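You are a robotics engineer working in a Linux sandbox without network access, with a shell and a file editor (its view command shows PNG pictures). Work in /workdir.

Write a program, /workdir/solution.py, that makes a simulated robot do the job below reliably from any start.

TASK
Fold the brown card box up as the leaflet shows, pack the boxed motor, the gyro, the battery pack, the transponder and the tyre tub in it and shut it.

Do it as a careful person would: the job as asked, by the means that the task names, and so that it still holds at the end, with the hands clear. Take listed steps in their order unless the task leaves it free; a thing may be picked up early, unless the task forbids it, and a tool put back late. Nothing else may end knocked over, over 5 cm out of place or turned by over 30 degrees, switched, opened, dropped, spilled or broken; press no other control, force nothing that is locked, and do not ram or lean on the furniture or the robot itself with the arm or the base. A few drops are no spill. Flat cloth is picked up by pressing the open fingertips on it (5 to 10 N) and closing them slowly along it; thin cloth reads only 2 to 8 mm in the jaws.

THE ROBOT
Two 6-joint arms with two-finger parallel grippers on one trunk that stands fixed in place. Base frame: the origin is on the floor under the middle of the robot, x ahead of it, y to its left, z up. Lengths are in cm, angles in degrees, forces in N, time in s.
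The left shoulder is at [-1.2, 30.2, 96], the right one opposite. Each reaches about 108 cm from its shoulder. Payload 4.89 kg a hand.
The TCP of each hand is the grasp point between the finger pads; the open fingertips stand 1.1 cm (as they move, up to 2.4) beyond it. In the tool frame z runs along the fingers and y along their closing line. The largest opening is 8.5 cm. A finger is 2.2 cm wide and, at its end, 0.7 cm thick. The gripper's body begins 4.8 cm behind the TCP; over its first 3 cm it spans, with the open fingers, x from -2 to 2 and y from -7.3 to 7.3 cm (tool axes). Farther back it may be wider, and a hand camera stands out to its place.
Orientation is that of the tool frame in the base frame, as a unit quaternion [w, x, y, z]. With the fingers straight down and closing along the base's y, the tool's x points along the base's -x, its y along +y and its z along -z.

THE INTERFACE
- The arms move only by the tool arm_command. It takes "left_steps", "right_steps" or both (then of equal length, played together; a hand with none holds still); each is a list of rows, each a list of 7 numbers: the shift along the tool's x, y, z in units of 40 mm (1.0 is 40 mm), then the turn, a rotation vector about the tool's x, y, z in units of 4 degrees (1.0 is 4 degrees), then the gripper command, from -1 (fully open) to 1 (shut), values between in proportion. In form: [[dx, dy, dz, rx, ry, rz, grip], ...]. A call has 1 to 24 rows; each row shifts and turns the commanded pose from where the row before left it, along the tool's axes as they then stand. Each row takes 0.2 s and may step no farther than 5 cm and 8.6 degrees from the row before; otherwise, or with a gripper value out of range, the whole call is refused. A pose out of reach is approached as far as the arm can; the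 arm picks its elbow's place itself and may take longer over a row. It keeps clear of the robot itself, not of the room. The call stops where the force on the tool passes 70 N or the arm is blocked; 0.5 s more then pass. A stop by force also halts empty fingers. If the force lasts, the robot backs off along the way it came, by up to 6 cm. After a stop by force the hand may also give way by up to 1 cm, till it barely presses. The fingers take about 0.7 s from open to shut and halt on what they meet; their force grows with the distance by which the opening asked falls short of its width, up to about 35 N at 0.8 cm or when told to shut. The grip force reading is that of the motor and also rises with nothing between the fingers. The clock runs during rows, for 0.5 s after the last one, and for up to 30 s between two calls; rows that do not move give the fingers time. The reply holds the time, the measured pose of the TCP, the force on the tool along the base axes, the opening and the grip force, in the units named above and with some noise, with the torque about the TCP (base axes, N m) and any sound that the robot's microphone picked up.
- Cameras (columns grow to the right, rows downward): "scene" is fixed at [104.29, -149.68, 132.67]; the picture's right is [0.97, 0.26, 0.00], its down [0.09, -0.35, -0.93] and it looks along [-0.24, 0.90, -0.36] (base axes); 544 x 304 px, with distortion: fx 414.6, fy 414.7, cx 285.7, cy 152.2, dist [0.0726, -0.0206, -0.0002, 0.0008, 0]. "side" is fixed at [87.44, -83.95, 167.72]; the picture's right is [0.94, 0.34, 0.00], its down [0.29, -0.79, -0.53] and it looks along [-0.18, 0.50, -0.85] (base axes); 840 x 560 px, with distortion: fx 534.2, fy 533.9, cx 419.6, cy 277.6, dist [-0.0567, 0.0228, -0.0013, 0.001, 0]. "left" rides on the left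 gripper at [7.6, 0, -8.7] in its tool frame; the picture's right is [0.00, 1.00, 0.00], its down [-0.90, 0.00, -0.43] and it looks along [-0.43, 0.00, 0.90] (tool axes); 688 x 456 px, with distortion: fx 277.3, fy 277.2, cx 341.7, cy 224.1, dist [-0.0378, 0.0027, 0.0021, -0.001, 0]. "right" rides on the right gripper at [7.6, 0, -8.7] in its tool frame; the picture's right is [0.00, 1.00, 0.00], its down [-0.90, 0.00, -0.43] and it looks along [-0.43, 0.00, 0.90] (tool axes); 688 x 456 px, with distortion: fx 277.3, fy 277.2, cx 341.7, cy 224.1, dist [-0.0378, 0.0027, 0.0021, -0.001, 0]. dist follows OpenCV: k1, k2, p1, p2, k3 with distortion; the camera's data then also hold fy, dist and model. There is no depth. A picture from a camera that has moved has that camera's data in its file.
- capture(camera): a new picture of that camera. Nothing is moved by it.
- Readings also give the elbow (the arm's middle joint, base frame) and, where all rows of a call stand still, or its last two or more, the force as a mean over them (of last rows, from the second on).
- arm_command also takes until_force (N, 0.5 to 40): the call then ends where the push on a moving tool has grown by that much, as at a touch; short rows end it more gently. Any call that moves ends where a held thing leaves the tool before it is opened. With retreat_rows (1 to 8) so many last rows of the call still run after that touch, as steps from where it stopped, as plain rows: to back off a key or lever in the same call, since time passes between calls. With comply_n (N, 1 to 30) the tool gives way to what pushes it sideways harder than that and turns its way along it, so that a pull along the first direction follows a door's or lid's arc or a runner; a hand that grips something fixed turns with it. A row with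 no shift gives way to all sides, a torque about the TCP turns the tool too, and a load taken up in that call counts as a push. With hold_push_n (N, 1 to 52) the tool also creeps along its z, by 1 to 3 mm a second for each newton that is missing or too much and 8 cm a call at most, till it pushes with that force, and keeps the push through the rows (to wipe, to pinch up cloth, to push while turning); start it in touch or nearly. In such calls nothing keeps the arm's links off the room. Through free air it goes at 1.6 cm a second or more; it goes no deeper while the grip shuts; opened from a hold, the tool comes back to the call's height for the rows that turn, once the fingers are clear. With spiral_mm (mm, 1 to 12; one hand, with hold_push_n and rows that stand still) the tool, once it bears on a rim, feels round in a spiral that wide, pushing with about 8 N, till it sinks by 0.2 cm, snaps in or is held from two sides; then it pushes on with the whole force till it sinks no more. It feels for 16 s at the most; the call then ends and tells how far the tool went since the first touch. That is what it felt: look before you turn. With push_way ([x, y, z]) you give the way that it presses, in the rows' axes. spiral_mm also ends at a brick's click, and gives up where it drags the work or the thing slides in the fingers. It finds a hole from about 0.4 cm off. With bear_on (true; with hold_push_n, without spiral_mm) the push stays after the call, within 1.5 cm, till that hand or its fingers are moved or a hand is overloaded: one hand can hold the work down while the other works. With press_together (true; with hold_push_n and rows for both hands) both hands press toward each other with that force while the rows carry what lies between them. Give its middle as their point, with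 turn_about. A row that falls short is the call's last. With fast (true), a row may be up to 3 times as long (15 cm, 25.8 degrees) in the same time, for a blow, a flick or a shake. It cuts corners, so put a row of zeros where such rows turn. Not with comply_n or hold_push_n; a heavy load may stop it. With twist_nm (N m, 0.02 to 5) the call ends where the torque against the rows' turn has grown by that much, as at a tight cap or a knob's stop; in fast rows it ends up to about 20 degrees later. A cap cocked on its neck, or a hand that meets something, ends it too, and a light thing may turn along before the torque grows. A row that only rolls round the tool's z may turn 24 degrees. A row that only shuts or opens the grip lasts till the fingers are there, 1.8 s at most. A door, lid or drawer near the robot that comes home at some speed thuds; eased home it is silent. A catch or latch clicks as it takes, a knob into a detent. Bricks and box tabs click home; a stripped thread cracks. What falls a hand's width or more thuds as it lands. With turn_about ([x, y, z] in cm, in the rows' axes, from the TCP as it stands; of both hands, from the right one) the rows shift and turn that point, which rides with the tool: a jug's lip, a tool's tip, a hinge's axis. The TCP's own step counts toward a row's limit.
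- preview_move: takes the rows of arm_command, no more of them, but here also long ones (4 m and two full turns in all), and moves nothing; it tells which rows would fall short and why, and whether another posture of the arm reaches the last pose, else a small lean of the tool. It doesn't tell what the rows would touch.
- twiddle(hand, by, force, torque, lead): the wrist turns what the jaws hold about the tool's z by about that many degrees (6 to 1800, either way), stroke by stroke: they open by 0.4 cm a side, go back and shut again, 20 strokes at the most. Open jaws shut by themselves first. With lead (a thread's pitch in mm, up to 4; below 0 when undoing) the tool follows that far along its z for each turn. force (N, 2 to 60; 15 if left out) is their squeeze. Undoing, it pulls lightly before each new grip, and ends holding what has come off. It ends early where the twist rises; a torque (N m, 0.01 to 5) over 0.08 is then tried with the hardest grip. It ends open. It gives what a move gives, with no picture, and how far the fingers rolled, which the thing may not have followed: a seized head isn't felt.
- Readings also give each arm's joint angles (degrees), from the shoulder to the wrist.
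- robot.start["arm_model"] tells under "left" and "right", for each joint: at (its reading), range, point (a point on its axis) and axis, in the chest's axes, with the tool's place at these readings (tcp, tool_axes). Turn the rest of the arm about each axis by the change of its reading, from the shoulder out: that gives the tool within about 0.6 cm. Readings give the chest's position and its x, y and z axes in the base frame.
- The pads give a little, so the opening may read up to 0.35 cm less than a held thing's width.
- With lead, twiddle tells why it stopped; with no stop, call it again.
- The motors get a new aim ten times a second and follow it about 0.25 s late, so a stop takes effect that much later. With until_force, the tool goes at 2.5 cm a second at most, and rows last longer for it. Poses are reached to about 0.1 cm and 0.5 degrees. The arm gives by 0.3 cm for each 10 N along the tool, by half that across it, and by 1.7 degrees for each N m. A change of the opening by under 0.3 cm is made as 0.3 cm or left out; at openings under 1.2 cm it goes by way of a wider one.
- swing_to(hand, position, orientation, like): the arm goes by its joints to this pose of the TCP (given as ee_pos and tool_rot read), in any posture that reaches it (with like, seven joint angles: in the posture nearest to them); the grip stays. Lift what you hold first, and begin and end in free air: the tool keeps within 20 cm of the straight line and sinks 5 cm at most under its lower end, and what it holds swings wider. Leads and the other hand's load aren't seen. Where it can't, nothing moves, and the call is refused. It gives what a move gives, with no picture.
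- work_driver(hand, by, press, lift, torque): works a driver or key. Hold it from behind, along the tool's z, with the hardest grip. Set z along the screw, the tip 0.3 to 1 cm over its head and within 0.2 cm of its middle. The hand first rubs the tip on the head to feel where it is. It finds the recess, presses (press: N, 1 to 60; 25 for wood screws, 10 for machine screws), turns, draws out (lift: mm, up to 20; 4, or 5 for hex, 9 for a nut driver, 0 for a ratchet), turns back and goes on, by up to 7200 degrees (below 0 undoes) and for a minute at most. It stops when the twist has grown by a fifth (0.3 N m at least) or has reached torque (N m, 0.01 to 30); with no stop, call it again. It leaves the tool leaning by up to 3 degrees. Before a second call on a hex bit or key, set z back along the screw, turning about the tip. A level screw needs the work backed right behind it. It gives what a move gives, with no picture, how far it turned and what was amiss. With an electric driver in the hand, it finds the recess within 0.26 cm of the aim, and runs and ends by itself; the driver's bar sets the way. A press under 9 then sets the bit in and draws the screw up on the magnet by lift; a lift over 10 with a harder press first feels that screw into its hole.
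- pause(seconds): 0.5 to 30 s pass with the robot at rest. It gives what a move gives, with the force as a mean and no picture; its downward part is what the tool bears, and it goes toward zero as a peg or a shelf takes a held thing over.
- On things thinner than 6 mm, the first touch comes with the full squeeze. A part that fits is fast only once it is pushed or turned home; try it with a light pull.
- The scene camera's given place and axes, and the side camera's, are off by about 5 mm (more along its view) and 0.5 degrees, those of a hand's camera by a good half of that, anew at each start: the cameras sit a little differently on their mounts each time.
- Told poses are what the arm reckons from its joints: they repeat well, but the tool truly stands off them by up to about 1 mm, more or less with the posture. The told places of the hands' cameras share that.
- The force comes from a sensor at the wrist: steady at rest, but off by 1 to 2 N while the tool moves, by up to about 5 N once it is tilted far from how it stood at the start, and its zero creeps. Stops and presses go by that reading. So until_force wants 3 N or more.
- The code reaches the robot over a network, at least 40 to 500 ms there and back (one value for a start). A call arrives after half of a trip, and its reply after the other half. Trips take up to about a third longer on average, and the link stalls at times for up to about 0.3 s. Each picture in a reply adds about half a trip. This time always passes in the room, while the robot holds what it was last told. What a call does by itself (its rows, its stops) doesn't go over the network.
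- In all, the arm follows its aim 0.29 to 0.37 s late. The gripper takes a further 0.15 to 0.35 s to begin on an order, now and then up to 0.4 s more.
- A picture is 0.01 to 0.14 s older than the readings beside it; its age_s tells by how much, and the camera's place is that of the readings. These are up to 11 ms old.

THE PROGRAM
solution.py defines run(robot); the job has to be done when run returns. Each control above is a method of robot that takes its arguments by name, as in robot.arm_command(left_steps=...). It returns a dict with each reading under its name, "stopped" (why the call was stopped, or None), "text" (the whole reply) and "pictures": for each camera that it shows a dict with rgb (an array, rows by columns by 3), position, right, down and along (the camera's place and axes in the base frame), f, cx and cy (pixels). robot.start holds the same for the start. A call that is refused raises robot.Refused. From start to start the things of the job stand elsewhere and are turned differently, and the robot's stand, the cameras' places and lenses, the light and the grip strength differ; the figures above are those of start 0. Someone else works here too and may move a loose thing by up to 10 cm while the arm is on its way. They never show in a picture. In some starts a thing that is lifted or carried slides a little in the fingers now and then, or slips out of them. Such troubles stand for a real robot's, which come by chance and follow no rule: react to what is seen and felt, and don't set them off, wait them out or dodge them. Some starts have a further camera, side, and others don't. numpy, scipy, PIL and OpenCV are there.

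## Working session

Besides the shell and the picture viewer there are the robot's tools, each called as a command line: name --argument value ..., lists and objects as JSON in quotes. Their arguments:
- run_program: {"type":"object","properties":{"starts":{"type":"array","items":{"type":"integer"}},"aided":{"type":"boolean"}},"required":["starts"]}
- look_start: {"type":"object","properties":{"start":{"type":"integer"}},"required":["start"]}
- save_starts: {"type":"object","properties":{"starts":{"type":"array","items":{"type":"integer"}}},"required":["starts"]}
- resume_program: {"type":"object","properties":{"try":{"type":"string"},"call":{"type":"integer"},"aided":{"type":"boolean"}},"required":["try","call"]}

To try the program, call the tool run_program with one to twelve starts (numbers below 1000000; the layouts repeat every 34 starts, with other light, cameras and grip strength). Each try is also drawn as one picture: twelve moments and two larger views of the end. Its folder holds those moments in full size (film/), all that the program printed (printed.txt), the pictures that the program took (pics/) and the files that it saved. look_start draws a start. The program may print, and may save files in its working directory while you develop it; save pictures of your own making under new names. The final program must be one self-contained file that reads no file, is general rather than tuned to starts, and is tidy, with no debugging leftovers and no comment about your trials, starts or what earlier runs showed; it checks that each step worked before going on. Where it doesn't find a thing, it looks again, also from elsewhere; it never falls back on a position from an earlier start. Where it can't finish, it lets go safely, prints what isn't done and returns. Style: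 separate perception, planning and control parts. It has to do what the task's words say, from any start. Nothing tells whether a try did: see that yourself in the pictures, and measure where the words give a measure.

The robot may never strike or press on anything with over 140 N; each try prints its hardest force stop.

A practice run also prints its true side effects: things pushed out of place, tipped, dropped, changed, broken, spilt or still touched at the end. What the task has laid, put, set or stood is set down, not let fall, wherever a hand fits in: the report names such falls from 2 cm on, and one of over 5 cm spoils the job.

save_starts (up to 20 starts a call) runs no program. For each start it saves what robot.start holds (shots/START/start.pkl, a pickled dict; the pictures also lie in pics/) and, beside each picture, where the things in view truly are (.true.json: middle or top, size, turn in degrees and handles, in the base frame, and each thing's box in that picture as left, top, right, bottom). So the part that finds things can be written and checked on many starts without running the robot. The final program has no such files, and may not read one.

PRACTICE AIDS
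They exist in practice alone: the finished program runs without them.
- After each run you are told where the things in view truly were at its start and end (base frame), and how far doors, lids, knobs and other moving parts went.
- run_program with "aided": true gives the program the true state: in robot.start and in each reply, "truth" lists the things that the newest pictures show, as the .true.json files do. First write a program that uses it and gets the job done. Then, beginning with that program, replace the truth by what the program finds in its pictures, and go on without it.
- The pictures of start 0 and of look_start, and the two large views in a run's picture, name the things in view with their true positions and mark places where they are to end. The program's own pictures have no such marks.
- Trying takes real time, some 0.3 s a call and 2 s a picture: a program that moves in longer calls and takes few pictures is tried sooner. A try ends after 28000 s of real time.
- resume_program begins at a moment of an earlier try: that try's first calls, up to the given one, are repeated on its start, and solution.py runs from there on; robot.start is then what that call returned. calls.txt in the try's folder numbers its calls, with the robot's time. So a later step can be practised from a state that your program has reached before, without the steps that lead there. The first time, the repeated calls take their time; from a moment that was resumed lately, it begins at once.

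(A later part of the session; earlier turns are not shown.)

run_program --starts '[3,4,6,10,15,18,20,25,28]' --aided true

```text
start 3: the program ran to its end; ended at 29 s after 15 calls; force stops 0; side effects: none; picture: runs/039_start3/film.png
truly, at the start (base frame, cm): brown card box middle [82.6, -25.2, 74.1], turned 65.0 degrees; boxed motor middle [93.9, -50.8, 75.2], turned -12.0 degrees; brown card box inside top [82.4, -25.1, 74.3], turned 65.0 degrees; gyro middle [112.3, -41.7, 75.0], turned -83.0 degrees; battery pack middle [108.1, -33.6, 75.2], turned 59.0 degrees; transponder middle [65.3, 7.6, 75.0], turned -128.0 degrees; tyre tub middle [47.6, 0.2, 75.1], turned -155.0 degrees; brown card box right lid wing middle [69.5, -6.7, 74.1], turned to 0.0 degrees (shut 90.0, open 0.0); brown card box lid flap middle [56.9, -13.0, 74.1], turned to 0.0 degrees (shut 90.0, open 0.0); brown card box right back ear middle [78.8, -9.9, 74.1], turned to 0.0 degrees (shut 90.0, open 0.0); brown card box lid middle [65.0, -16.9, 74.1], turned to -0.0 degrees (shut 90.0, open 0.0); brown card box left lid wing middle [60.0, -26.8, 74.1], turned to 0.0 degrees (shut 90.0, open 0.0); card box leaflet middle [96.9, -2.1, 88.5], turned -45.0 degrees; brown card box left back ear middle [68.4, -32.0, 74.1], turned to 0.0 degrees (shut 90.0, open 0.0); brown card box back wall middle [73.6, -20.9, 74.1], turned to -0.0 degrees (shut 90.0, open 0.0); brown card box right side middle [87.8, -14.1, 74.1], turned to 0.0 degrees (shut 90.0, open 0.0)
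truly, at the end (base frame, cm): brown card box middle [82.6, -25.2, 74.1], turned 65.0 degrees; boxed motor middle [93.9, -50.8, 75.2], turned -12.0 degrees; brown card box inside top [82.4, -25.1, 74.3], turned 65.0 degrees; gyro middle [112.3, -41.7, 75.0], turned -83.0 degrees; battery pack middle [108.1, -33.6, 75.2], turned 59.0 degrees; transponder middle [65.3, 7.6, 75.0], turned -128.0 degrees; tyre tub middle [47.6, 0.2, 75.1], turned -155.0 degrees; brown card box left front ear middle [86.4, -40.5, 74.1], turned to -0.0 degrees (shut 90.0, open 0.0); brown card box lid flap middle [56.9, -13.0, 74.1], turned to 0.0 degrees (shut 90.0, open 0.0); brown card box left side middle [77.4, -36.2, 74.1], turned to 0.0 degrees (shut 90.0, open 0.0); brown card box inner wall middle [96.8, -31.9, 74.1], turned to -0.0 degrees (shut 90.0, open 0.0); brown card box lid middle [65.0, -16.9, 74.1], turned to -0.0 degrees (shut 90.0, open 0.0); brown card box wall top middle [94.2, -30.7, 74.1], turned to -0.0 degrees (shut 90.0, open 0.0); brown card box front wall middle [91.6, -29.5, 74.1], turned to -0.0 degrees (shut 90.0, open 0.0); brown card box right lid wing middle [69.5, -6.7, 74.1], turned to 0.0 degrees (shut 90.0, open 0.0); brown card box left lid wing middle [60.0, -26.8, 74.1], turned to 0.0 degrees (shut 90.0, open 0.0)
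truly, parts that move: brown card box right lid wing turns from 90 (shut) to 0 (open) degrees: 0 at the start, 0 to 0 on the way, 0 at the end; brown card box lid flap turns from 90 (shut) to 0 (open) degrees: 0 at the start, 0 to 0 on the way, 0 at the end; brown card box right back ear turns from 90 (shut) to 0 (open) degrees: 0 at the start, 0 to 0 on the way, 0 at the end; brown card box lid turns from 90 (shut) to 0 (open) degrees: -0 at the start, -0 to -0 on the way, -0 at the end; brown card box left lid wing turns from 90 (shut) to 0 (open) degrees: 0 at the start, 0 to 0 on the way, 0 at the end; brown card box left back ear turns from 90 (shut) to 0 (open) degrees: 0 at the start, 0 to 0 on the way, 0 at the end; brown card box back wall turns from 90 (shut) to 0 (open) degrees: -0 at the start, -0 to -0 on the way, -0 at the end; brown card box right side turns from 90 (shut) to 0 (open) degrees: 0 at the start, 0 to 0 on the way, 0 at the end
left
right
right
right
right
left
left

start 4: the program ran to its end; ended at 28 s after 14 calls; force stops 0; side effects: none; picture: runs/039_start4/film.png
truly, at the start (base frame, cm): brown card box middle [75.1, 33.1, 74.1], turned 99.0 degrees; boxed motor middle [94.5, 22.4, 75.2], turned 107.0 degrees; brown card box inside top [74.9, 33.1, 74.3], turned 99.0 degrees; gyro middle [104.6, 30.8, 75.0], turned -155.0 degrees; battery pack middle [108.6, 56.4, 75.2], turned -29.0 degrees; transponder middle [36.6, 42.4, 75.0], turned 0.0 degrees; tyre tub middle [35.2, 32.6, 75.1], turned -156.0 degrees; brown card box right lid wing middle [53.9, 41.2, 74.1], turned to 0.0 degrees (shut 90.0, open 0.0); brown card box lid flap middle [47.0, 28.9, 74.1], turned to 0.0 degrees (shut 90.0, open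 0.0); card box leaflet middle [70.0, 57.0, 88.5], turned 0.0 degrees; brown card box right back ear middle [63.5, 43.7, 74.1], turned to 0.0 degrees (shut 90.0, open 0.0); brown card box lid middle [55.9, 30.3, 74.1], turned to 0.0 degrees (shut 90.0, open 0.0); brown card box left lid wing middle [57.2, 19.2, 74.1], turned to 0.0 degrees (shut 90.0, open 0.0); brown card box left back ear middle [67.1, 19.6, 74.1], turned to 0.0 degrees (shut 90.0, open 0.0); brown card box back wall middle [65.2, 31.7, 74.1], turned to -0.0 degrees (shut 90.0, open 0.0)
truly, at the end (base frame, cm): brown card box middle [75.1, 33.1, 74.1], turned 99.0 degrees; boxed motor middle [94.5, 22.4, 75.2], turned 107.0 degrees; brown card box inside top [74.9, 33.1, 74.3], turned 99.0 degrees; gyro middle [104.6, 30.8, 75.0], turned -155.0 degrees; battery pack middle [108.6, 56.4, 75.2], turned -29.0 degrees; transponder middle [36.6, 42.4, 75.0], turned 0.0 degrees; tyre tub middle [35.2, 32.6, 75.1], turned -156.0 degrees; brown card box lid flap middle [47.0, 28.9, 74.1], turned to 0.0 degrees (shut 90.0, open 0.0); brown card box lid middle [55.9, 30.3, 74.1], turned to 0.0 degrees (shut 90.0, open 0.0); brown card box right lid wing middle [53.9, 41.2, 74.1], turned to 0.0 degrees (shut 90.0, open 0.0); brown card box left lid wing middle [57.2, 19.2, 74.1], turned to 0.0 degrees (shut 90.0, open 0.0); brown card box back wall middle [65.2, 31.7, 74.1], turned to -0.0 degrees (shut 90.0, open 0.0); brown card box right back ear middle [63.5, 43.7, 74.1], turned to 0.0 degrees (shut 90.0, open 0.0); brown card box left back ear middle [67.1, 19.6, 74.1], turned to 0.0 degrees (shut 90.0, open 0.0); card box leaflet middle [70.0, 57.0, 88.5], turned 0.0 degrees; brown card box right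 side middle [73.3, 45.2, 74.1], turned to 0.0 degrees (shut 90.0, open 0.0)
truly, parts that move: brown card box right lid wing turns from 90 (shut) to 0 (open) degrees: 0 at the start, 0 to 0 on the way, 0 at the end; brown card box lid flap turns from 90 (shut) to 0 (open) degrees: 0 at the start, 0 to 0 on the way, 0 at the end; brown card box right back ear turns from 90 (shut) to 0 (open) degrees: 0 at the start, 0 to 0 on the way, 0 at the end; brown card box lid turns from 90 (shut) to 0 (open) degrees: 0 at the start, 0 to 0 on the way, 0 at the end; brown card box left lid wing turns from 90 (shut) to 0 (open) degrees: 0 at the start, 0 to 0 on the way, 0 at the end; brown card box left back ear turns from 90 (shut) to 0 (open) degrees: 0 at the start, 0 to 0 on the way, 0 at the end; brown card box back wall turns from 90 (shut) to 0 (open) degrees: -0 at the start, -0 to -0 on the way, -0 at the end; brown card box inner wall turns from 90 (shut) to 0 (open) degrees: -0 at the start, -0 to -0 on the way, -0 at the end
left
left
left
None
left
right
right

start 6: the program ran to its end; ended at 38 s after 18 calls; force stops 0; side effects: none; picture: runs/039_start6/film.png
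truly, at the start (base frame, cm): brown card box middle [74.4, -29.4, 74.1], turned 47.0 degrees; boxed motor middle [96.8, -47.1, 75.2], turned -21.0 degrees; brown card box inside top [74.3, -29.3, 74.3], turned 47.0 degrees; gyro middle [107.7, -38.2, 75.0], turned 0.0 degrees; battery pack middle [109.0, -27.0, 75.2], turned 110.0 degrees; transponder middle [53.2, 1.5, 75.0], turned -84.0 degrees; tyre tub middle [40.9, -5.0, 75.1], turned -148.0 degrees; brown card box left back ear middle [58.8, -31.5, 74.1], turned to 0.0 degrees (shut 90.0, open 0.0); brown card box left lid wing middle [52.4, -24.0, 74.1], turned to 0.0 degrees (shut 90.0, open 0.0); brown card box left side middle [66.0, -38.3, 74.1], turned to 0.0 degrees (shut 90.0, open 0.0); brown card box lid flap middle [53.7, -9.9, 74.1], turned to 0.0 degrees (shut 90.0, open 0.0); brown card box back wall middle [67.1, -22.6, 74.1], turned to -0.0 degrees (shut 90.0, open 0.0); brown card box lid middle [60.3, -16.1, 74.1], turned to 0.0 degrees (shut 90.0, open 0.0); brown card box right lid wing middle [67.7, -7.8, 74.1], turned to 0.0 degrees (shut 90.0, open 0.0); brown card box left front ear middle [73.3, -45.2, 74.1], turned to -0.0 degrees (shut 90.0, open 0.0)
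truly, at the end (base frame, cm): brown card box middle [74.4, -29.4, 74.1], turned 47.0 degrees; boxed motor middle [96.8, -47.1, 75.2], turned -21.0 degrees; brown card box inside top [74.3, -29.3, 74.3], turned 47.0 degrees; gyro middle [107.7, -38.2, 75.0], turned 0.0 degrees; battery pack middle [109.0, -27.0, 75.2], turned 110.0 degrees; transponder middle [53.2, 1.5, 75.0], turned -84.0 degrees; tyre tub middle [40.9, -5.0, 75.1], turned -148.0 degrees; brown card box lid flap middle [53.7, -9.9, 74.1], turned to 0.0 degrees (shut 90.0, open 0.0); brown card box left lid wing middle [52.4, -24.0, 74.1], turned to 0.0 degrees (shut 90.0, open 0.0); brown card box lid middle [60.3, -16.1, 74.1], turned to 0.0 degrees (shut 90.0, open 0.0); brown card box right lid wing middle [67.7, -7.8, 74.1], turned to 0.0 degrees (shut 90.0, open 0.0); brown card box left back ear middle [58.8, -31.5, 74.1], turned to 0.0 degrees (shut 90.0, open 0.0); brown card box back wall middle [67.1, -22.6, 74.1], turned to -0.0 degrees (shut 90.0, open 0.0); brown card box right back ear middle [75.6, -13.8, 74.1], turned to 0.0 degrees (shut 90.0, open 0.0); brown card box left side middle [66.0, -38.3, 74.1], turned to 0.0 degrees (shut 90.0, open 0.0)
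truly, parts that move: brown card box left back ear turns from 90 (shut) to 0 (open) degrees: 0 at the start, 0 to 0 on the way, 0 at the end; brown card box left lid wing turns from 90 (shut) to 0 (open) degrees: 0 at the start, 0 to 0 on the way, 0 at the end; brown card box left side turns from 90 (shut) to 0 (open) degrees: 0 at the start, 0 to 0 on the way, 0 at the end; brown card box lid flap turns from 90 (shut) to 0 (open) degrees: 0 at the start, 0 to 0 on the way, 0 at the end; brown card box back wall turns from 90 (shut) to 0 (open) degrees: -0 at the start, -0 to -0 on the way, -0 at the end; brown card box lid turns from 90 (shut) to 0 (open) degrees: 0 at the start, 0 to 0 on the way, 0 at the end; brown card box right lid wing turns from 90 (shut) to 0 (open) degrees: 0 at the start, 0 to 0 on the way, 0 at the end; brown card box left front ear turns from 90 (shut) to 0 (open) degrees: -0 at the start, -0 to -0 on the way, -0 at the end
left
right
right
right
right
right
right

start 10: the program ran to its end; ended at 31 s after 16 calls; force stops 0; side effects: none; picture: runs/039_start10/film.png
truly, at the start (base frame, cm): brown card box middle [75.3, -29.3, 74.1], turned 49.0 degrees; boxed motor middle [97.3, -43.6, 75.2], turned 50.0 degrees; brown card box inside top [75.1, -29.2, 74.3], turned 49.0 degrees; gyro middle [106.4, -42.3, 75.0], turned -1.0 degrees; battery pack middle [91.7, -52.4, 75.2], turned 55.0 degrees; transponder middle [45.5, -9.7, 75.0], turned -46.0 degrees; tyre tub middle [54.4, 7.3, 75.1], turned 108.0 degrees; brown card box left back ear middle [59.8, -32.0, 74.1], turned to 0.0 degrees (shut 90.0, open 0.0); brown card box lid flap middle [53.8, -10.6, 74.1], turned to 0.0 degrees (shut 90.0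, open 0.0); brown card box left side middle [67.3, -38.5, 74.1], turned to 0.0 degrees (shut 90.0, open 0.0); brown card box left lid wing middle [53.1, -24.7, 74.1], turned to 0.0 degrees (shut 90.0, open 0.0); brown card box right lid wing middle [67.7, -7.9, 74.1], turned to 0.0 degrees (shut 90.0, open 0.0); brown card box lid middle [60.6, -16.5, 74.1], turned to 0.0 degrees (shut 90.0, open 0.0); brown card box left front ear middle [74.8, -45.1, 74.1], turned to -0.0 degrees (shut 90.0, open 0.0); brown card box right back ear middle [75.8, -13.6, 74.1], turned to 0.0 degrees (shut 90.0, open 0.0); brown card box back wall middle [67.7, -22.7, 74.1], turned to -0.0 degrees (shut 90.0, open 0.0)
truly, at the end (base frame, cm): brown card box middle [75.3, -29.3, 74.1], turned 49.0 degrees; boxed motor middle [97.3, -43.6, 75.2], turned 50.0 degrees; brown card box inside top [75.1, -29.2, 74.3], turned 49.0 degrees; gyro middle [106.4, -42.3, 75.0], turned -1.0 degrees; battery pack middle [91.7, -52.4, 75.2], turned 55.0 degrees; transponder middle [45.5, -9.7, 75.0], turned -46.0 degrees; tyre tub middle [54.4, 7.3, 75.1], turned 108.0 degrees; brown card box inner wall middle [87.1, -39.6, 74.1], turned to -0.0 degrees (shut 90.0, open 0.0); brown card box wall top middle [85.0, -37.7, 74.1], turned to -0.0 degrees (shut 90.0, open 0.0); brown card box lid flap middle [53.8, -10.6, 74.1], turned to 0.0 degrees (shut 90.0, open 0.0); brown card box front wall middle [82.8, -35.8, 74.1], turned to -0.0 degrees (shut 90.0, open 0.0); brown card box left front ear middle [74.8, -45.1, 74.1], turned to -0.0 degrees (shut 90.0, open 0.0); brown card box right lid wing middle [67.7, -7.9, 74.1], turned to 0.0 degrees (shut 90.0, open 0.0); brown card box right front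 ear middle [90.8, -26.6, 74.1], turned to -0.0 degrees (shut 90.0, open 0.0); brown card box lid middle [60.6, -16.5, 74.1], turned to 0.0 degrees (shut 90.0, open 0.0); brown card box left side middle [67.3, -38.5, 74.1], turned to 0.0 degrees (shut 90.0, open 0.0)
truly, parts that move: brown card box left back ear turns from 90 (shut) to 0 (open) degrees: 0 at the start, 0 to 0 on the way, 0 at the end; brown card box lid flap turns from 90 (shut) to 0 (open) degrees: 0 at the start, 0 to 0 on the way, 0 at the end; brown card box left side turns from 90 (shut) to 0 (open) degrees: 0 at the start, 0 to 0 on the way, 0 at the end; brown card box left lid wing turns from 90 (shut) to 0 (open) degrees: 0 at the start, 0 to 0 on the way, 0 at the end; brown card box right lid wing turns from 90 (shut) to 0 (open) degrees: 0 at the start, 0 to 0 on the way, 0 at the end; brown card box lid turns from 90 (shut) to 0 (open) degrees: 0 at the start, 0 to 0 on the way, 0 at the end; brown card box left front ear turns from 90 (shut) to 0 (open) degrees: -0 at the start, -0 to -0 on the way, -0 at the end; brown card box right back ear turns from 90 (shut) to 0 (open) degrees: 0 at the start, 0 to 0 on the way, 0 at the end
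left
right
right
right
right
left
left

start 15: the program ran to its end; ended at 31 s after 16 calls; force stops 0; side effects: none; picture: runs/039_start15/film.png
truly, at the start (base frame, cm): brown card box middle [79.6, -30.3, 74.1], turned 47.0 degrees; boxed motor middle [89.3, -54.9, 75.2], turned 86.0 degrees; brown card box inside top [79.5, -30.1, 74.3], turned 47.0 degrees; gyro middle [102.9, -42.0, 75.0], turned 24.0 degrees; battery pack middle [97.4, -48.8, 75.2], turned 156.0 degrees; transponder middle [40.3, 4.0, 75.0], turned 22.0 degrees; tyre tub middle [47.7, -8.1, 75.1], turned -107.0 degrees; brown card box lid flap middle [58.9, -10.8, 74.1], turned to 0.0 degrees (shut 90.0, open 0.0); brown card box right lid wing middle [72.8, -8.6, 74.1], turned to 0.0 degrees (shut 90.0, open 0.0); brown card box lid middle [65.4, -17.0, 74.1], turned to 0.0 degrees (shut 90.0, open 0.0); brown card box left lid wing middle [57.6, -24.9, 74.1], turned to 0.0 degrees (shut 90.0, open 0.0); brown card box left back ear middle [64.0, -32.4, 74.1], turned to 0.0 degrees (shut 90.0, open 0.0); card box leaflet middle [88.2, -8.3, 88.5], turned -44.0 degrees; brown card box right back ear middle [80.7, -14.6, 74.1], turned to 0.0 degrees (shut 90.0, open 0.0); brown card box left side middle [71.3, -39.2, 74.1], turned to 0.0 degrees (shut 90.0, open 0.0); brown card box back wall middle [72.3, -23.4, 74.1], turned to -0.0 degrees (shut 90.0, open 0.0)
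truly, at the end (base frame, cm): brown card box middle [79.6, -30.3, 74.1], turned 47.0 degrees; boxed motor middle [89.3, -54.9, 75.2], turned 86.0 degrees; brown card box inside top [79.5, -30.1, 74.3], turned 47.0 degrees; gyro middle [102.9, -42.0, 75.0], turned 24.0 degrees; battery pack middle [97.4, -48.8, 75.2], turned 156.0 degrees; transponder middle [40.3, 4.0, 75.0], turned 22.0 degrees; tyre tub middle [47.7, -8.1, 75.1], turned -107.0 degrees; brown card box left front ear middle [78.6, -46.0, 74.1], turned to -0.0 degrees (shut 90.0, open 0.0); brown card box lid flap middle [58.9, -10.8, 74.1], turned to 0.0 degrees (shut 90.0, open 0.0); brown card box left lid wing middle [57.6, -24.9, 74.1], turned to 0.0 degrees (shut 90.0, open 0.0); brown card box inner wall middle [91.1, -41.0, 74.1], turned to -0.0 degrees (shut 90.0, open 0.0); brown card box wall top middle [89.0, -39.0, 74.1], turned to -0.0 degrees (shut 90.0, open 0.0); brown card box lid middle [65.4, -17.0, 74.1], turned to 0.0 degrees (shut 90.0, open 0.0); brown card box front wall middle [86.9, -37.1, 74.1], turned to -0.0 degrees (shut 90.0, open 0.0); brown card box left side middle [71.3, -39.2, 74.1], turned to 0.0 degrees (shut 90.0, open 0.0); brown card box left back ear middle [64.0, -32.4, 74.1], turned to 0.0 degrees (shut 90.0, open 0.0)
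truly, parts that move: brown card box lid flap turns from 90 (shut) to 0 (open) degrees: 0 at the start, 0 to 0 on the way, 0 at the end; brown card box right lid wing turns from 90 (shut) to 0 (open) degrees: 0 at the start, 0 to 0 on the way, 0 at the end; brown card box lid turns from 90 (shut) to 0 (open) degrees: 0 at the start, 0 to 0 on the way, 0 at the end; brown card box left lid wing turns from 90 (shut) to 0 (open) degrees: 0 at the start, 0 to 0 on the way, 0 at the end; brown card box left back ear turns from 90 (shut) to 0 (open) degrees: 0 at the start, 0 to 0 on the way, 0 at the end; brown card box right back ear turns from 90 (shut) to 0 (open) degrees: 0 at the start, 0 to 0 on the way, 0 at the end; brown card box left side turns from 90 (shut) to 0 (open) degrees: 0 at the start, 0 to 0 on the way, 0 at the end; brown card box back wall turns from 90 (shut) to 0 (open) degrees: -0 at the start, -0 to -0 on the way, -0 at the end
left
right
right
right
right
left
left

start 18: the program ran to its end; ended at 26 s after 15 calls; force stops 0; side effects: none; picture: runs/039_start18/film.png
truly, at the start (base frame, cm): brown card box middle [74.6, -30.8, 74.1], turned 62.0 degrees; boxed motor middle [100.8, -51.9, 75.2], turned -164.0 degrees; brown card box inside top [74.4, -30.7, 74.3], turned 62.0 degrees; gyro middle [91.8, -59.4, 75.0], turned 176.0 degrees; battery pack middle [83.4, -53.2, 75.2], turned 149.0 degrees; transponder middle [63.0, -0.2, 75.0], turned -23.0 degrees; tyre tub middle [55.2, 5.7, 75.1], turned -63.0 degrees; brown card box left back ear middle [60.1, -36.9, 74.1], turned to 0.0 degrees (shut 90.0, open 0.0); brown card box left side middle [68.8, -41.6, 74.1], turned to 0.0 degrees (shut 90.0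, open 0.0); brown card box left lid wing middle [51.9, -31.3, 74.1], turned to 0.0 degrees (shut 90.0, open 0.0); brown card box left front ear middle [77.7, -46.2, 74.1], turned to -0.0 degrees (shut 90.0, open 0.0); brown card box right lid wing middle [62.4, -11.7, 74.1], turned to 0.0 degrees (shut 90.0, open 0.0); brown card box back wall middle [65.8, -26.1, 74.1], turned to -0.0 degrees (shut 90.0, open 0.0); brown card box lid flap middle [49.5, -17.4, 74.1], turned to 0.0 degrees (shut 90.0, open 0.0); brown card box lid middle [57.4, -21.7, 74.1], turned to -0.0 degrees (shut 90.0, open 0.0); brown card box right back ear middle [71.5, -15.3, 74.1], turned to 0.0 degrees (shut 90.0, open 0.0)
truly, at the end (base frame, cm): brown card box middle [74.6, -30.8, 74.1], turned 62.0 degrees; boxed motor middle [100.8, -51.9, 75.2], turned -164.0 degrees; brown card box inside top [74.4, -30.7, 74.3], turned 62.0 degrees; gyro middle [91.8, -59.4, 75.0], turned 176.0 degrees; battery pack middle [83.4, -53.2, 75.2], turned 149.0 degrees; transponder middle [63.0, -0.2, 75.0], turned -23.0 degrees; tyre tub middle [55.2, 5.7, 75.1], turned -63.0 degrees; brown card box right lid wing middle [62.4, -11.7, 74.1], turned to 0.0 degrees (shut 90.0, open 0.0); brown card box inner wall middle [88.4, -38.1, 74.1], turned to -0.0 degrees (shut 90.0, open 0.0); brown card box lid flap middle [49.5, -17.4, 74.1], turned to 0.0 degrees (shut 90.0, open 0.0); brown card box left front ear middle [77.7, -46.2, 74.1], turned to -0.0 degrees (shut 90.0, open 0.0); brown card box wall top middle [85.9, -36.8, 74.1], turned to -0.0 degrees (shut 90.0, open 0.0); brown card box front wall middle [83.4, -35.4, 74.1], turned to -0.0 degrees (shut 90.0, open 0.0); brown card box lid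 middle [57.4, -21.7, 74.1], turned to -0.0 degrees (shut 90.0, open 0.0); brown card box right back ear middle [71.5, -15.3, 74.1], turned to 0.0 degrees (shut 90.0, open 0.0); brown card box left side middle [68.8, -41.6, 74.1], turned to 0.0 degrees (shut 90.0, open 0.0)
truly, parts that move: brown card box left back ear turns from 90 (shut) to 0 (open) degrees: 0 at the start, 0 to 0 on the way, 0 at the end; brown card box left side turns from 90 (shut) to 0 (open) degrees: 0 at the start, 0 to 0 on the way, 0 at the end; brown card box left lid wing turns from 90 (shut) to 0 (open) degrees: 0 at the start, 0 to 0 on the way, 0 at the end; brown card box left front ear turns from 90 (shut) to 0 (open) degrees: -0 at the start, -0 to -0 on the way, -0 at the end; brown card box right lid wing turns from 90 (shut) to 0 (open) degrees: 0 at the start, 0 to 0 on the way, 0 at the end; brown card box back wall turns from 90 (shut) to 0 (open) degrees: -0 at the start, -0 to -0 on the way, -0 at the end; brown card box lid flap turns from 90 (shut) to 0 (open) degrees: 0 at the start, 0 to 0 on the way, 0 at the end; brown card box lid turns from 90 (shut) to 0 (open) degrees: -0 at the start, -0 to -0 on the way, -0 at the end
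left
right
right
right
right
left
left

start 20: the program crashed; ended at 26 s after 14 calls; force stops 0; side effects: none; picture: runs/039_start20/film.png
truly, at the start (base frame, cm): brown card box middle [74.8, -27.6, 74.1], turned -135.0 degrees; boxed motor middle [111.5, -31.9, 75.2], turned 161.0 degrees; brown card box inside top [74.9, -27.7, 74.3], turned -135.0 degrees; gyro middle [103.0, -57.4, 75.0], turned -35.0 degrees; battery pack middle [111.4, -44.3, 75.2], turned 177.0 degrees; transponder middle [44.2, -3.4, 75.0], turned 112.0 degrees; tyre tub middle [55.9, -12.4, 75.1], turned -160.0 degrees; brown card box left front ear middle [76.2, -11.9, 74.1], turned to -0.0 degrees (shut 90.0, open 0.0); brown card box inner wall middle [63.6, -16.6, 74.1], turned to -0.0 degrees (shut 90.0, open 0.0); card box leaflet middle [89.7, -11.2, 88.5], turned -40.0 degrees; brown card box right side middle [66.2, -36.3, 74.1], turned to 0.0 degrees (shut 90.0, open 0.0); brown card box wall top middle [65.6, -18.6, 74.1], turned to -0.0 degrees (shut 90.0, open 0.0); brown card box right back ear middle [73.3, -43.2, 74.1], turned to 0.0 degrees (shut 90.0, open 0.0); brown card box front wall middle [67.7, -20.6, 74.1], turned to -0.0 degrees (shut 90.0, open 0.0); brown card box right front ear middle [59.1, -29.3, 74.1], turned to -0.0 degrees (shut 90.0, open 0.0); brown card box right lid wing middle [81.0, -49.4, 74.1], turned to 0.0 degrees (shut 90.0, open 0.0)
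truly, at the end (base frame, cm): brown card box middle [74.8, -27.6, 74.1], turned -135.0 degrees; boxed motor middle [111.5, -31.9, 75.2], turned 161.0 degrees; brown card box inside top [74.9, -27.7, 74.3], turned -135.0 degrees; gyro middle [103.0, -57.4, 75.0], turned -35.0 degrees; battery pack middle [111.4, -44.3, 75.2], turned 177.0 degrees; transponder middle [44.2, -3.4, 75.0], turned 112.0 degrees; tyre tub middle [55.9, -12.4, 75.1], turned -160.0 degrees; brown card box left lid wing middle [96.7, -33.5, 74.1], turned to 0.0 degrees (shut 90.0, open 0.0); brown card box lid flap middle [95.0, -47.6, 74.1], turned to 0.0 degrees (shut 90.0, open 0.0); brown card box inner wall middle [63.6, -16.6, 74.1], turned to -0.0 degrees (shut 90.0, open 0.0); brown card box lid middle [88.6, -41.2, 74.1], turned to 0.0 degrees (shut 90.0, open 0.0); brown card box wall top middle [65.6, -18.6, 74.1], turned to -0.0 degrees (shut 90.0, open 0.0); brown card box right front ear middle [59.1, -29.3, 74.1], turned to -0.0 degrees (shut 90.0, open 0.0); brown card box left back ear middle [90.4, -25.9, 74.1], turned to 0.0 degrees (shut 90.0, open 0.0); brown card box front wall middle [67.7, -20.6, 74.1], turned to -0.0 degrees (shut 90.0, open 0.0); brown card box back wall middle [81.9, -34.6, 74.1], turned to -0.0 degrees (shut 90.0, open 0.0)
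truly, parts that move: brown card box left front ear turns from 90 (shut) to 0 (open) degrees: -0 at the start, -0 to -0 on the way, -0 at the end; brown card box inner wall turns from 90 (shut) to 0 (open) degrees: -0 at the start, -0 to -0 on the way, -0 at the end; brown card box right side turns from 90 (shut) to 0 (open) degrees: 0 at the start, 0 to 0 on the way, 0 at the end; brown card box wall top turns from 90 (shut) to 0 (open) degrees: -0 at the start, -0 to -0 on the way, -0 at the end; brown card box right back ear turns from 90 (shut) to 0 (open) degrees: 0 at the start, 0 to 0 on the way, 0 at the end; brown card box front wall turns from 90 (shut) to 0 (open) degrees: -0 at the start, -0 to -0 on the way, -0 at the end; brown card box right front ear turns from 90 (shut) to 0 (open) degrees: -0 at the start, -0 to -0 on the way, -0 at the end; brown card box right lid wing turns from 90 (shut) to 0 (open) degrees: 0 at the start, 0 to 0 on the way, 0 at the end
left
right
right
right
right
left
Traceback (most recent call last):
  File "solution.py", line 1356, in run
    if n in tr: look(np.array(tr[n]['centre']),28)
                ~~~~^^^^^^^^^^^^^^^^^^^^^^^^^^^^^^
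  File "solution.py", line 1352, in look
    h=hands.go_to_view(target,dist,low,wide=wide); print(h)
  File "solution.py", line 1306, in go_to_view
    if self.reach(hand, [view], blocks, sight_balls(view, target)):
       ~~~~~~~~~~^^^^^^^^^^^^^^^^^^^^^^^^^^^^^^^^^^^^^^^^^^^^^^^^^
  File "solution.py", line 1291, in reach
    if self.try_travel(hand, path[0], blocks):
       ~~~~~~~~~~~~~~~^^^^^^^^^^^^^^^^^^^^^^^
  File "solution.py", line 1272, in try_travel
    self.arms.follow(hand, path)
    ~~~~~~~~~~~~~~~~^^^^^^^^^^^^
  File "solution.py", line 1219, in follow
    raise Trouble(f"the {hand} arm was stopped: {stopped}")
<run_path>.Trouble: the left arm was stopped: out of reach

start 25: the program ran to its end; ended at 27 s after 16 calls; force stops 0; side effects: none; picture: runs/039_start25/film.png
truly, at the start (base frame, cm): brown card box middle [64.8, -24.8, 74.1], turned -133.0 degrees; boxed motor middle [99.1, -62.2, 75.2], turned -9.0 degrees; brown card box inside top [64.9, -24.9, 74.3], turned -133.0 degrees; gyro middle [102.4, -39.7, 75.0], turned 26.0 degrees; battery pack middle [96.6, -52.3, 75.2], turned -86.0 degrees; transponder middle [59.4, -0.8, 75.0], turned 39.0 degrees; tyre tub middle [41.3, 3.4, 75.1], turned -153.0 degrees; brown card box left front ear middle [65.7, -9.1, 74.1], turned to -0.0 degrees (shut 90.0, open 0.0); brown card box right back ear middle [63.8, -40.5, 74.1], turned to 0.0 degrees (shut 90.0, open 0.0); card box leaflet middle [86.1, -10.5, 88.5], turned -44.0 degrees; brown card box right lid wing middle [71.8, -46.4, 74.1], turned to 0.0 degrees (shut 90.0, open 0.0); brown card box right side middle [56.5, -33.8, 74.1], turned to -0.0 degrees (shut 90.0, open 0.0); brown card box inner wall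 middle [53.2, -14.2, 74.1], turned to -0.0 degrees (shut 90.0, open 0.0); brown card box left side middle [73.0, -15.8, 74.1], turned to 0.0 degrees (shut 90.0, open 0.0); brown card box wall top middle [55.3, -16.1, 74.1], turned to -0.0 degrees (shut 90.0, open 0.0); brown card box front wall middle [57.4, -18.1, 74.1], turned to -0.0 degrees (shut 90.0, open 0.0)
truly, at the end (base frame, cm): brown card box middle [64.8, -24.8, 74.1], turned -133.0 degrees; boxed motor middle [99.1, -62.2, 75.2], turned -9.0 degrees; brown card box inside top [64.9, -24.9, 74.3], turned -133.0 degrees; gyro middle [102.4, -39.7, 75.0], turned 26.0 degrees; battery pack middle [96.6, -52.3, 75.2], turned -86.0 degrees; transponder middle [59.4, -0.8, 75.0], turned 39.0 degrees; tyre tub middle [41.3, 3.4, 75.1], turned -153.0 degrees; brown card box inner wall middle [53.2, -14.2, 74.1], turned to -0.0 degrees (shut 90.0, open 0.0); brown card box wall top middle [55.3, -16.1, 74.1], turned to -0.0 degrees (shut 90.0, open 0.0); brown card box lid flap middle [85.7, -44.1, 74.1], turned to 0.0 degrees (shut 90.0, open 0.0); brown card box front wall middle [57.4, -18.1, 74.1], turned to -0.0 degrees (shut 90.0, open 0.0); brown card box right front ear middle [49.1, -27.0, 74.1], turned to -0.0 degrees (shut 90.0, open 0.0); brown card box left front ear middle [65.7, -9.1, 74.1], turned to -0.0 degrees (shut 90.0, open 0.0); brown card box right lid wing middle [71.8, -46.4, 74.1], turned to 0.0 degrees (shut 90.0, open 0.0); brown card box lid middle [79.1, -38.0, 74.1], turned to 0.0 degrees (shut 90.0, open 0.0); brown card box left lid wing middle [86.8, -30.0, 74.1], turned to 0.0 degrees (shut 90.0, open 0.0)
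truly, parts that move: brown card box left front ear turns from 90 (shut) to 0 (open) degrees: -0 at the start, -0 to -0 on the way, -0 at the end; brown card box right back ear turns from 90 (shut) to 0 (open) degrees: 0 at the start, 0 to 0 on the way, 0 at the end; brown card box right lid wing turns from 90 (shut) to 0 (open) degrees: 0 at the start, 0 to 0 on the way, 0 at the end; brown card box right side turns from 90 (shut) to 0 (open) degrees: -0 at the start, -0 to -0 on the way, -0 at the end; brown card box inner wall turns from 90 (shut) to 0 (open) degrees: -0 at the start, -0 to -0 on the way, -0 at the end; brown card box left side turns from 90 (shut) to 0 (open) degrees: 0 at the start, 0 to 0 on the way, 0 at the end; brown card box wall top turns from 90 (shut) to 0 (open) degrees: -0 at the start, -0 to -0 on the way, -0 at the end; brown card box front wall turns from 90 (shut) to 0 (open) degrees: -0 at the start, -0 to -0 on the way, -0 at the end
left
right
right
right
right
left
left

start 28: the program ran to its end; ended at 41 s after 17 calls; force stops 0; side effects: none; picture: runs/039_start28/film.png
truly, at the start (base frame, cm): brown card box middle [76.0, 32.9, 74.1], turned 85.0 degrees; boxed motor middle [104.8, 23.6, 75.2], turned 146.0 degrees; brown card box inside top [75.8, 32.9, 74.3], turned 85.0 degrees; gyro middle [107.4, 55.2, 75.0], turned -15.0 degrees; battery pack middle [102.9, 31.3, 75.2], turned 45.0 degrees; transponder middle [45.1, 21.5, 75.0], turned 47.0 degrees; tyre tub middle [39.0, 39.7, 75.1], turned 80.0 degrees; card box leaflet middle [70.0, 57.1, 88.5], turned 0.0 degrees; brown card box right lid wing middle [57.2, 45.6, 74.1], turned to 0.0 degrees (shut 90.0, open 0.0); brown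 card box left lid wing middle [55.4, 23.4, 74.1], turned to 0.0 degrees (shut 90.0, open 0.0); brown card box left back ear middle [65.1, 21.5, 74.1], turned to 0.0 degrees (shut 90.0, open 0.0); brown card box lid flap middle [47.7, 35.2, 74.1], turned to 0.0 degrees (shut 90.0, open 0.0); brown card box lid middle [56.6, 34.5, 74.1], turned to 0.0 degrees (shut 90.0, open 0.0); brown card box right back ear middle [67.1, 45.9, 74.1], turned to 0.0 degrees (shut 90.0, open 0.0); brown card box left side middle [75.0, 20.7, 74.1], turned to 0.0 degrees (shut 90.0, open 0.0); brown card box back wall middle [66.1, 33.7, 74.1], turned to -0.0 degrees (shut 90.0, open 0.0)
truly, at the end (base frame, cm): brown card box middle [76.0, 32.9, 74.1], turned 85.0 degrees; boxed motor middle [104.8, 23.6, 75.2], turned 146.0 degrees; brown card box inside top [75.8, 32.9, 74.3], turned 85.0 degrees; gyro middle [107.4, 55.2, 75.0], turned -15.0 degrees; battery pack middle [102.9, 31.3, 75.2], turned 45.0 degrees; transponder middle [45.1, 21.5, 75.0], turned 47.0 degrees; tyre tub middle [39.0, 39.7, 75.1], turned 80.0 degrees; brown card box lid flap middle [47.7, 35.2, 74.1], turned to 0.0 degrees (shut 90.0, open 0.0); brown card box lid middle [56.6, 34.5, 74.1], turned to 0.0 degrees (shut 90.0, open 0.0); brown card box right lid wing middle [57.2, 45.6, 74.1], turned to 0.0 degrees (shut 90.0, open 0.0); brown card box left lid wing middle [55.4, 23.4, 74.1], turned to 0.0 degrees (shut 90.0, open 0.0); brown card box back wall middle [66.1, 33.7, 74.1], turned to -0.0 degrees (shut 90.0, open 0.0); brown card box right back ear middle [67.1, 45.9, 74.1], turned to 0.0 degrees (shut 90.0, open 0.0); brown card box left back ear middle [65.1, 21.5, 74.1], turned to 0.0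 degrees (shut 90.0, open 0.0); card box leaflet middle [70.0, 57.1, 88.5], turned 0.0 degrees; brown card box right side middle [77.0, 45.1, 74.1], turned to 0.0 degrees (shut 90.0, open 0.0)
truly, parts that move: brown card box right lid wing turns from 90 (shut) to 0 (open) degrees: 0 at the start, 0 to 0 on the way, 0 at the end; brown card box left lid wing turns from 90 (shut) to 0 (open) degrees: 0 at the start, 0 to 0 on the way, 0 at the end; brown card box left back ear turns from 90 (shut) to 0 (open) degrees: 0 at the start, 0 to 0 on the way, 0 at the end; brown card box lid flap turns from 90 (shut) to 0 (open) degrees: 0 at the start, 0 to 0 on the way, 0 at the end; brown card box lid turns from 90 (shut) to 0 (open) degrees: 0 at the start, 0 to 0 on the way, 0 at the end; brown card box right back ear turns from 90 (shut) to 0 (open) degrees: 0 at the start, 0 to 0 on the way, 0 at the end; brown card box left side turns from 90 (shut) to 0 (open) degrees: 0 at the start, 0 to 0 on the way, 0 at the end; brown card box back wall turns from 90 (shut) to 0 (open) degrees: -0 at the start, -0 to -0 on the way, -0 at the end
left
left
left
left
left
right
right
```

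```bash
cd /workdir; ls; wc -l src/*.py dev/*.py; cat dev/mk.sh
```

```text
dev
pics
runs
shots
solution.py
src
start0
tmp
  112 src/a_geometry.py
  138 src/b_box.py
  207 src/c_arm.py
  340 src/d_perception.py
  153 src/e_strokes.py
  193 src/f_planning.py
  187 src/g_control.py
   95 dev/dbg.py
   13 dev/e1.py
   28 dev/e2.py
   14 dev/e3.py
    9 dev/e4.py
   12 dev/e5.py
    3 dev/e6.py
   26 dev/e7.py
   12 dev/e8.py
   33 dev/fake.py
   60 dev/feas.py
   15 dev/layouts.py
   13 dev/ld.py
   22 dev/scan.py
   30 dev/vis.py
  140 dev/xlib.py
 1855 total
#!/bin/bash
cd /workdir; python - "$@" <<'P'
import sys,glob
open('solution.py','w').write('\n\n'.join(open(f).read() for f in sorted(glob.glob('src/*.py'))+sys.argv[1:]))
P
```

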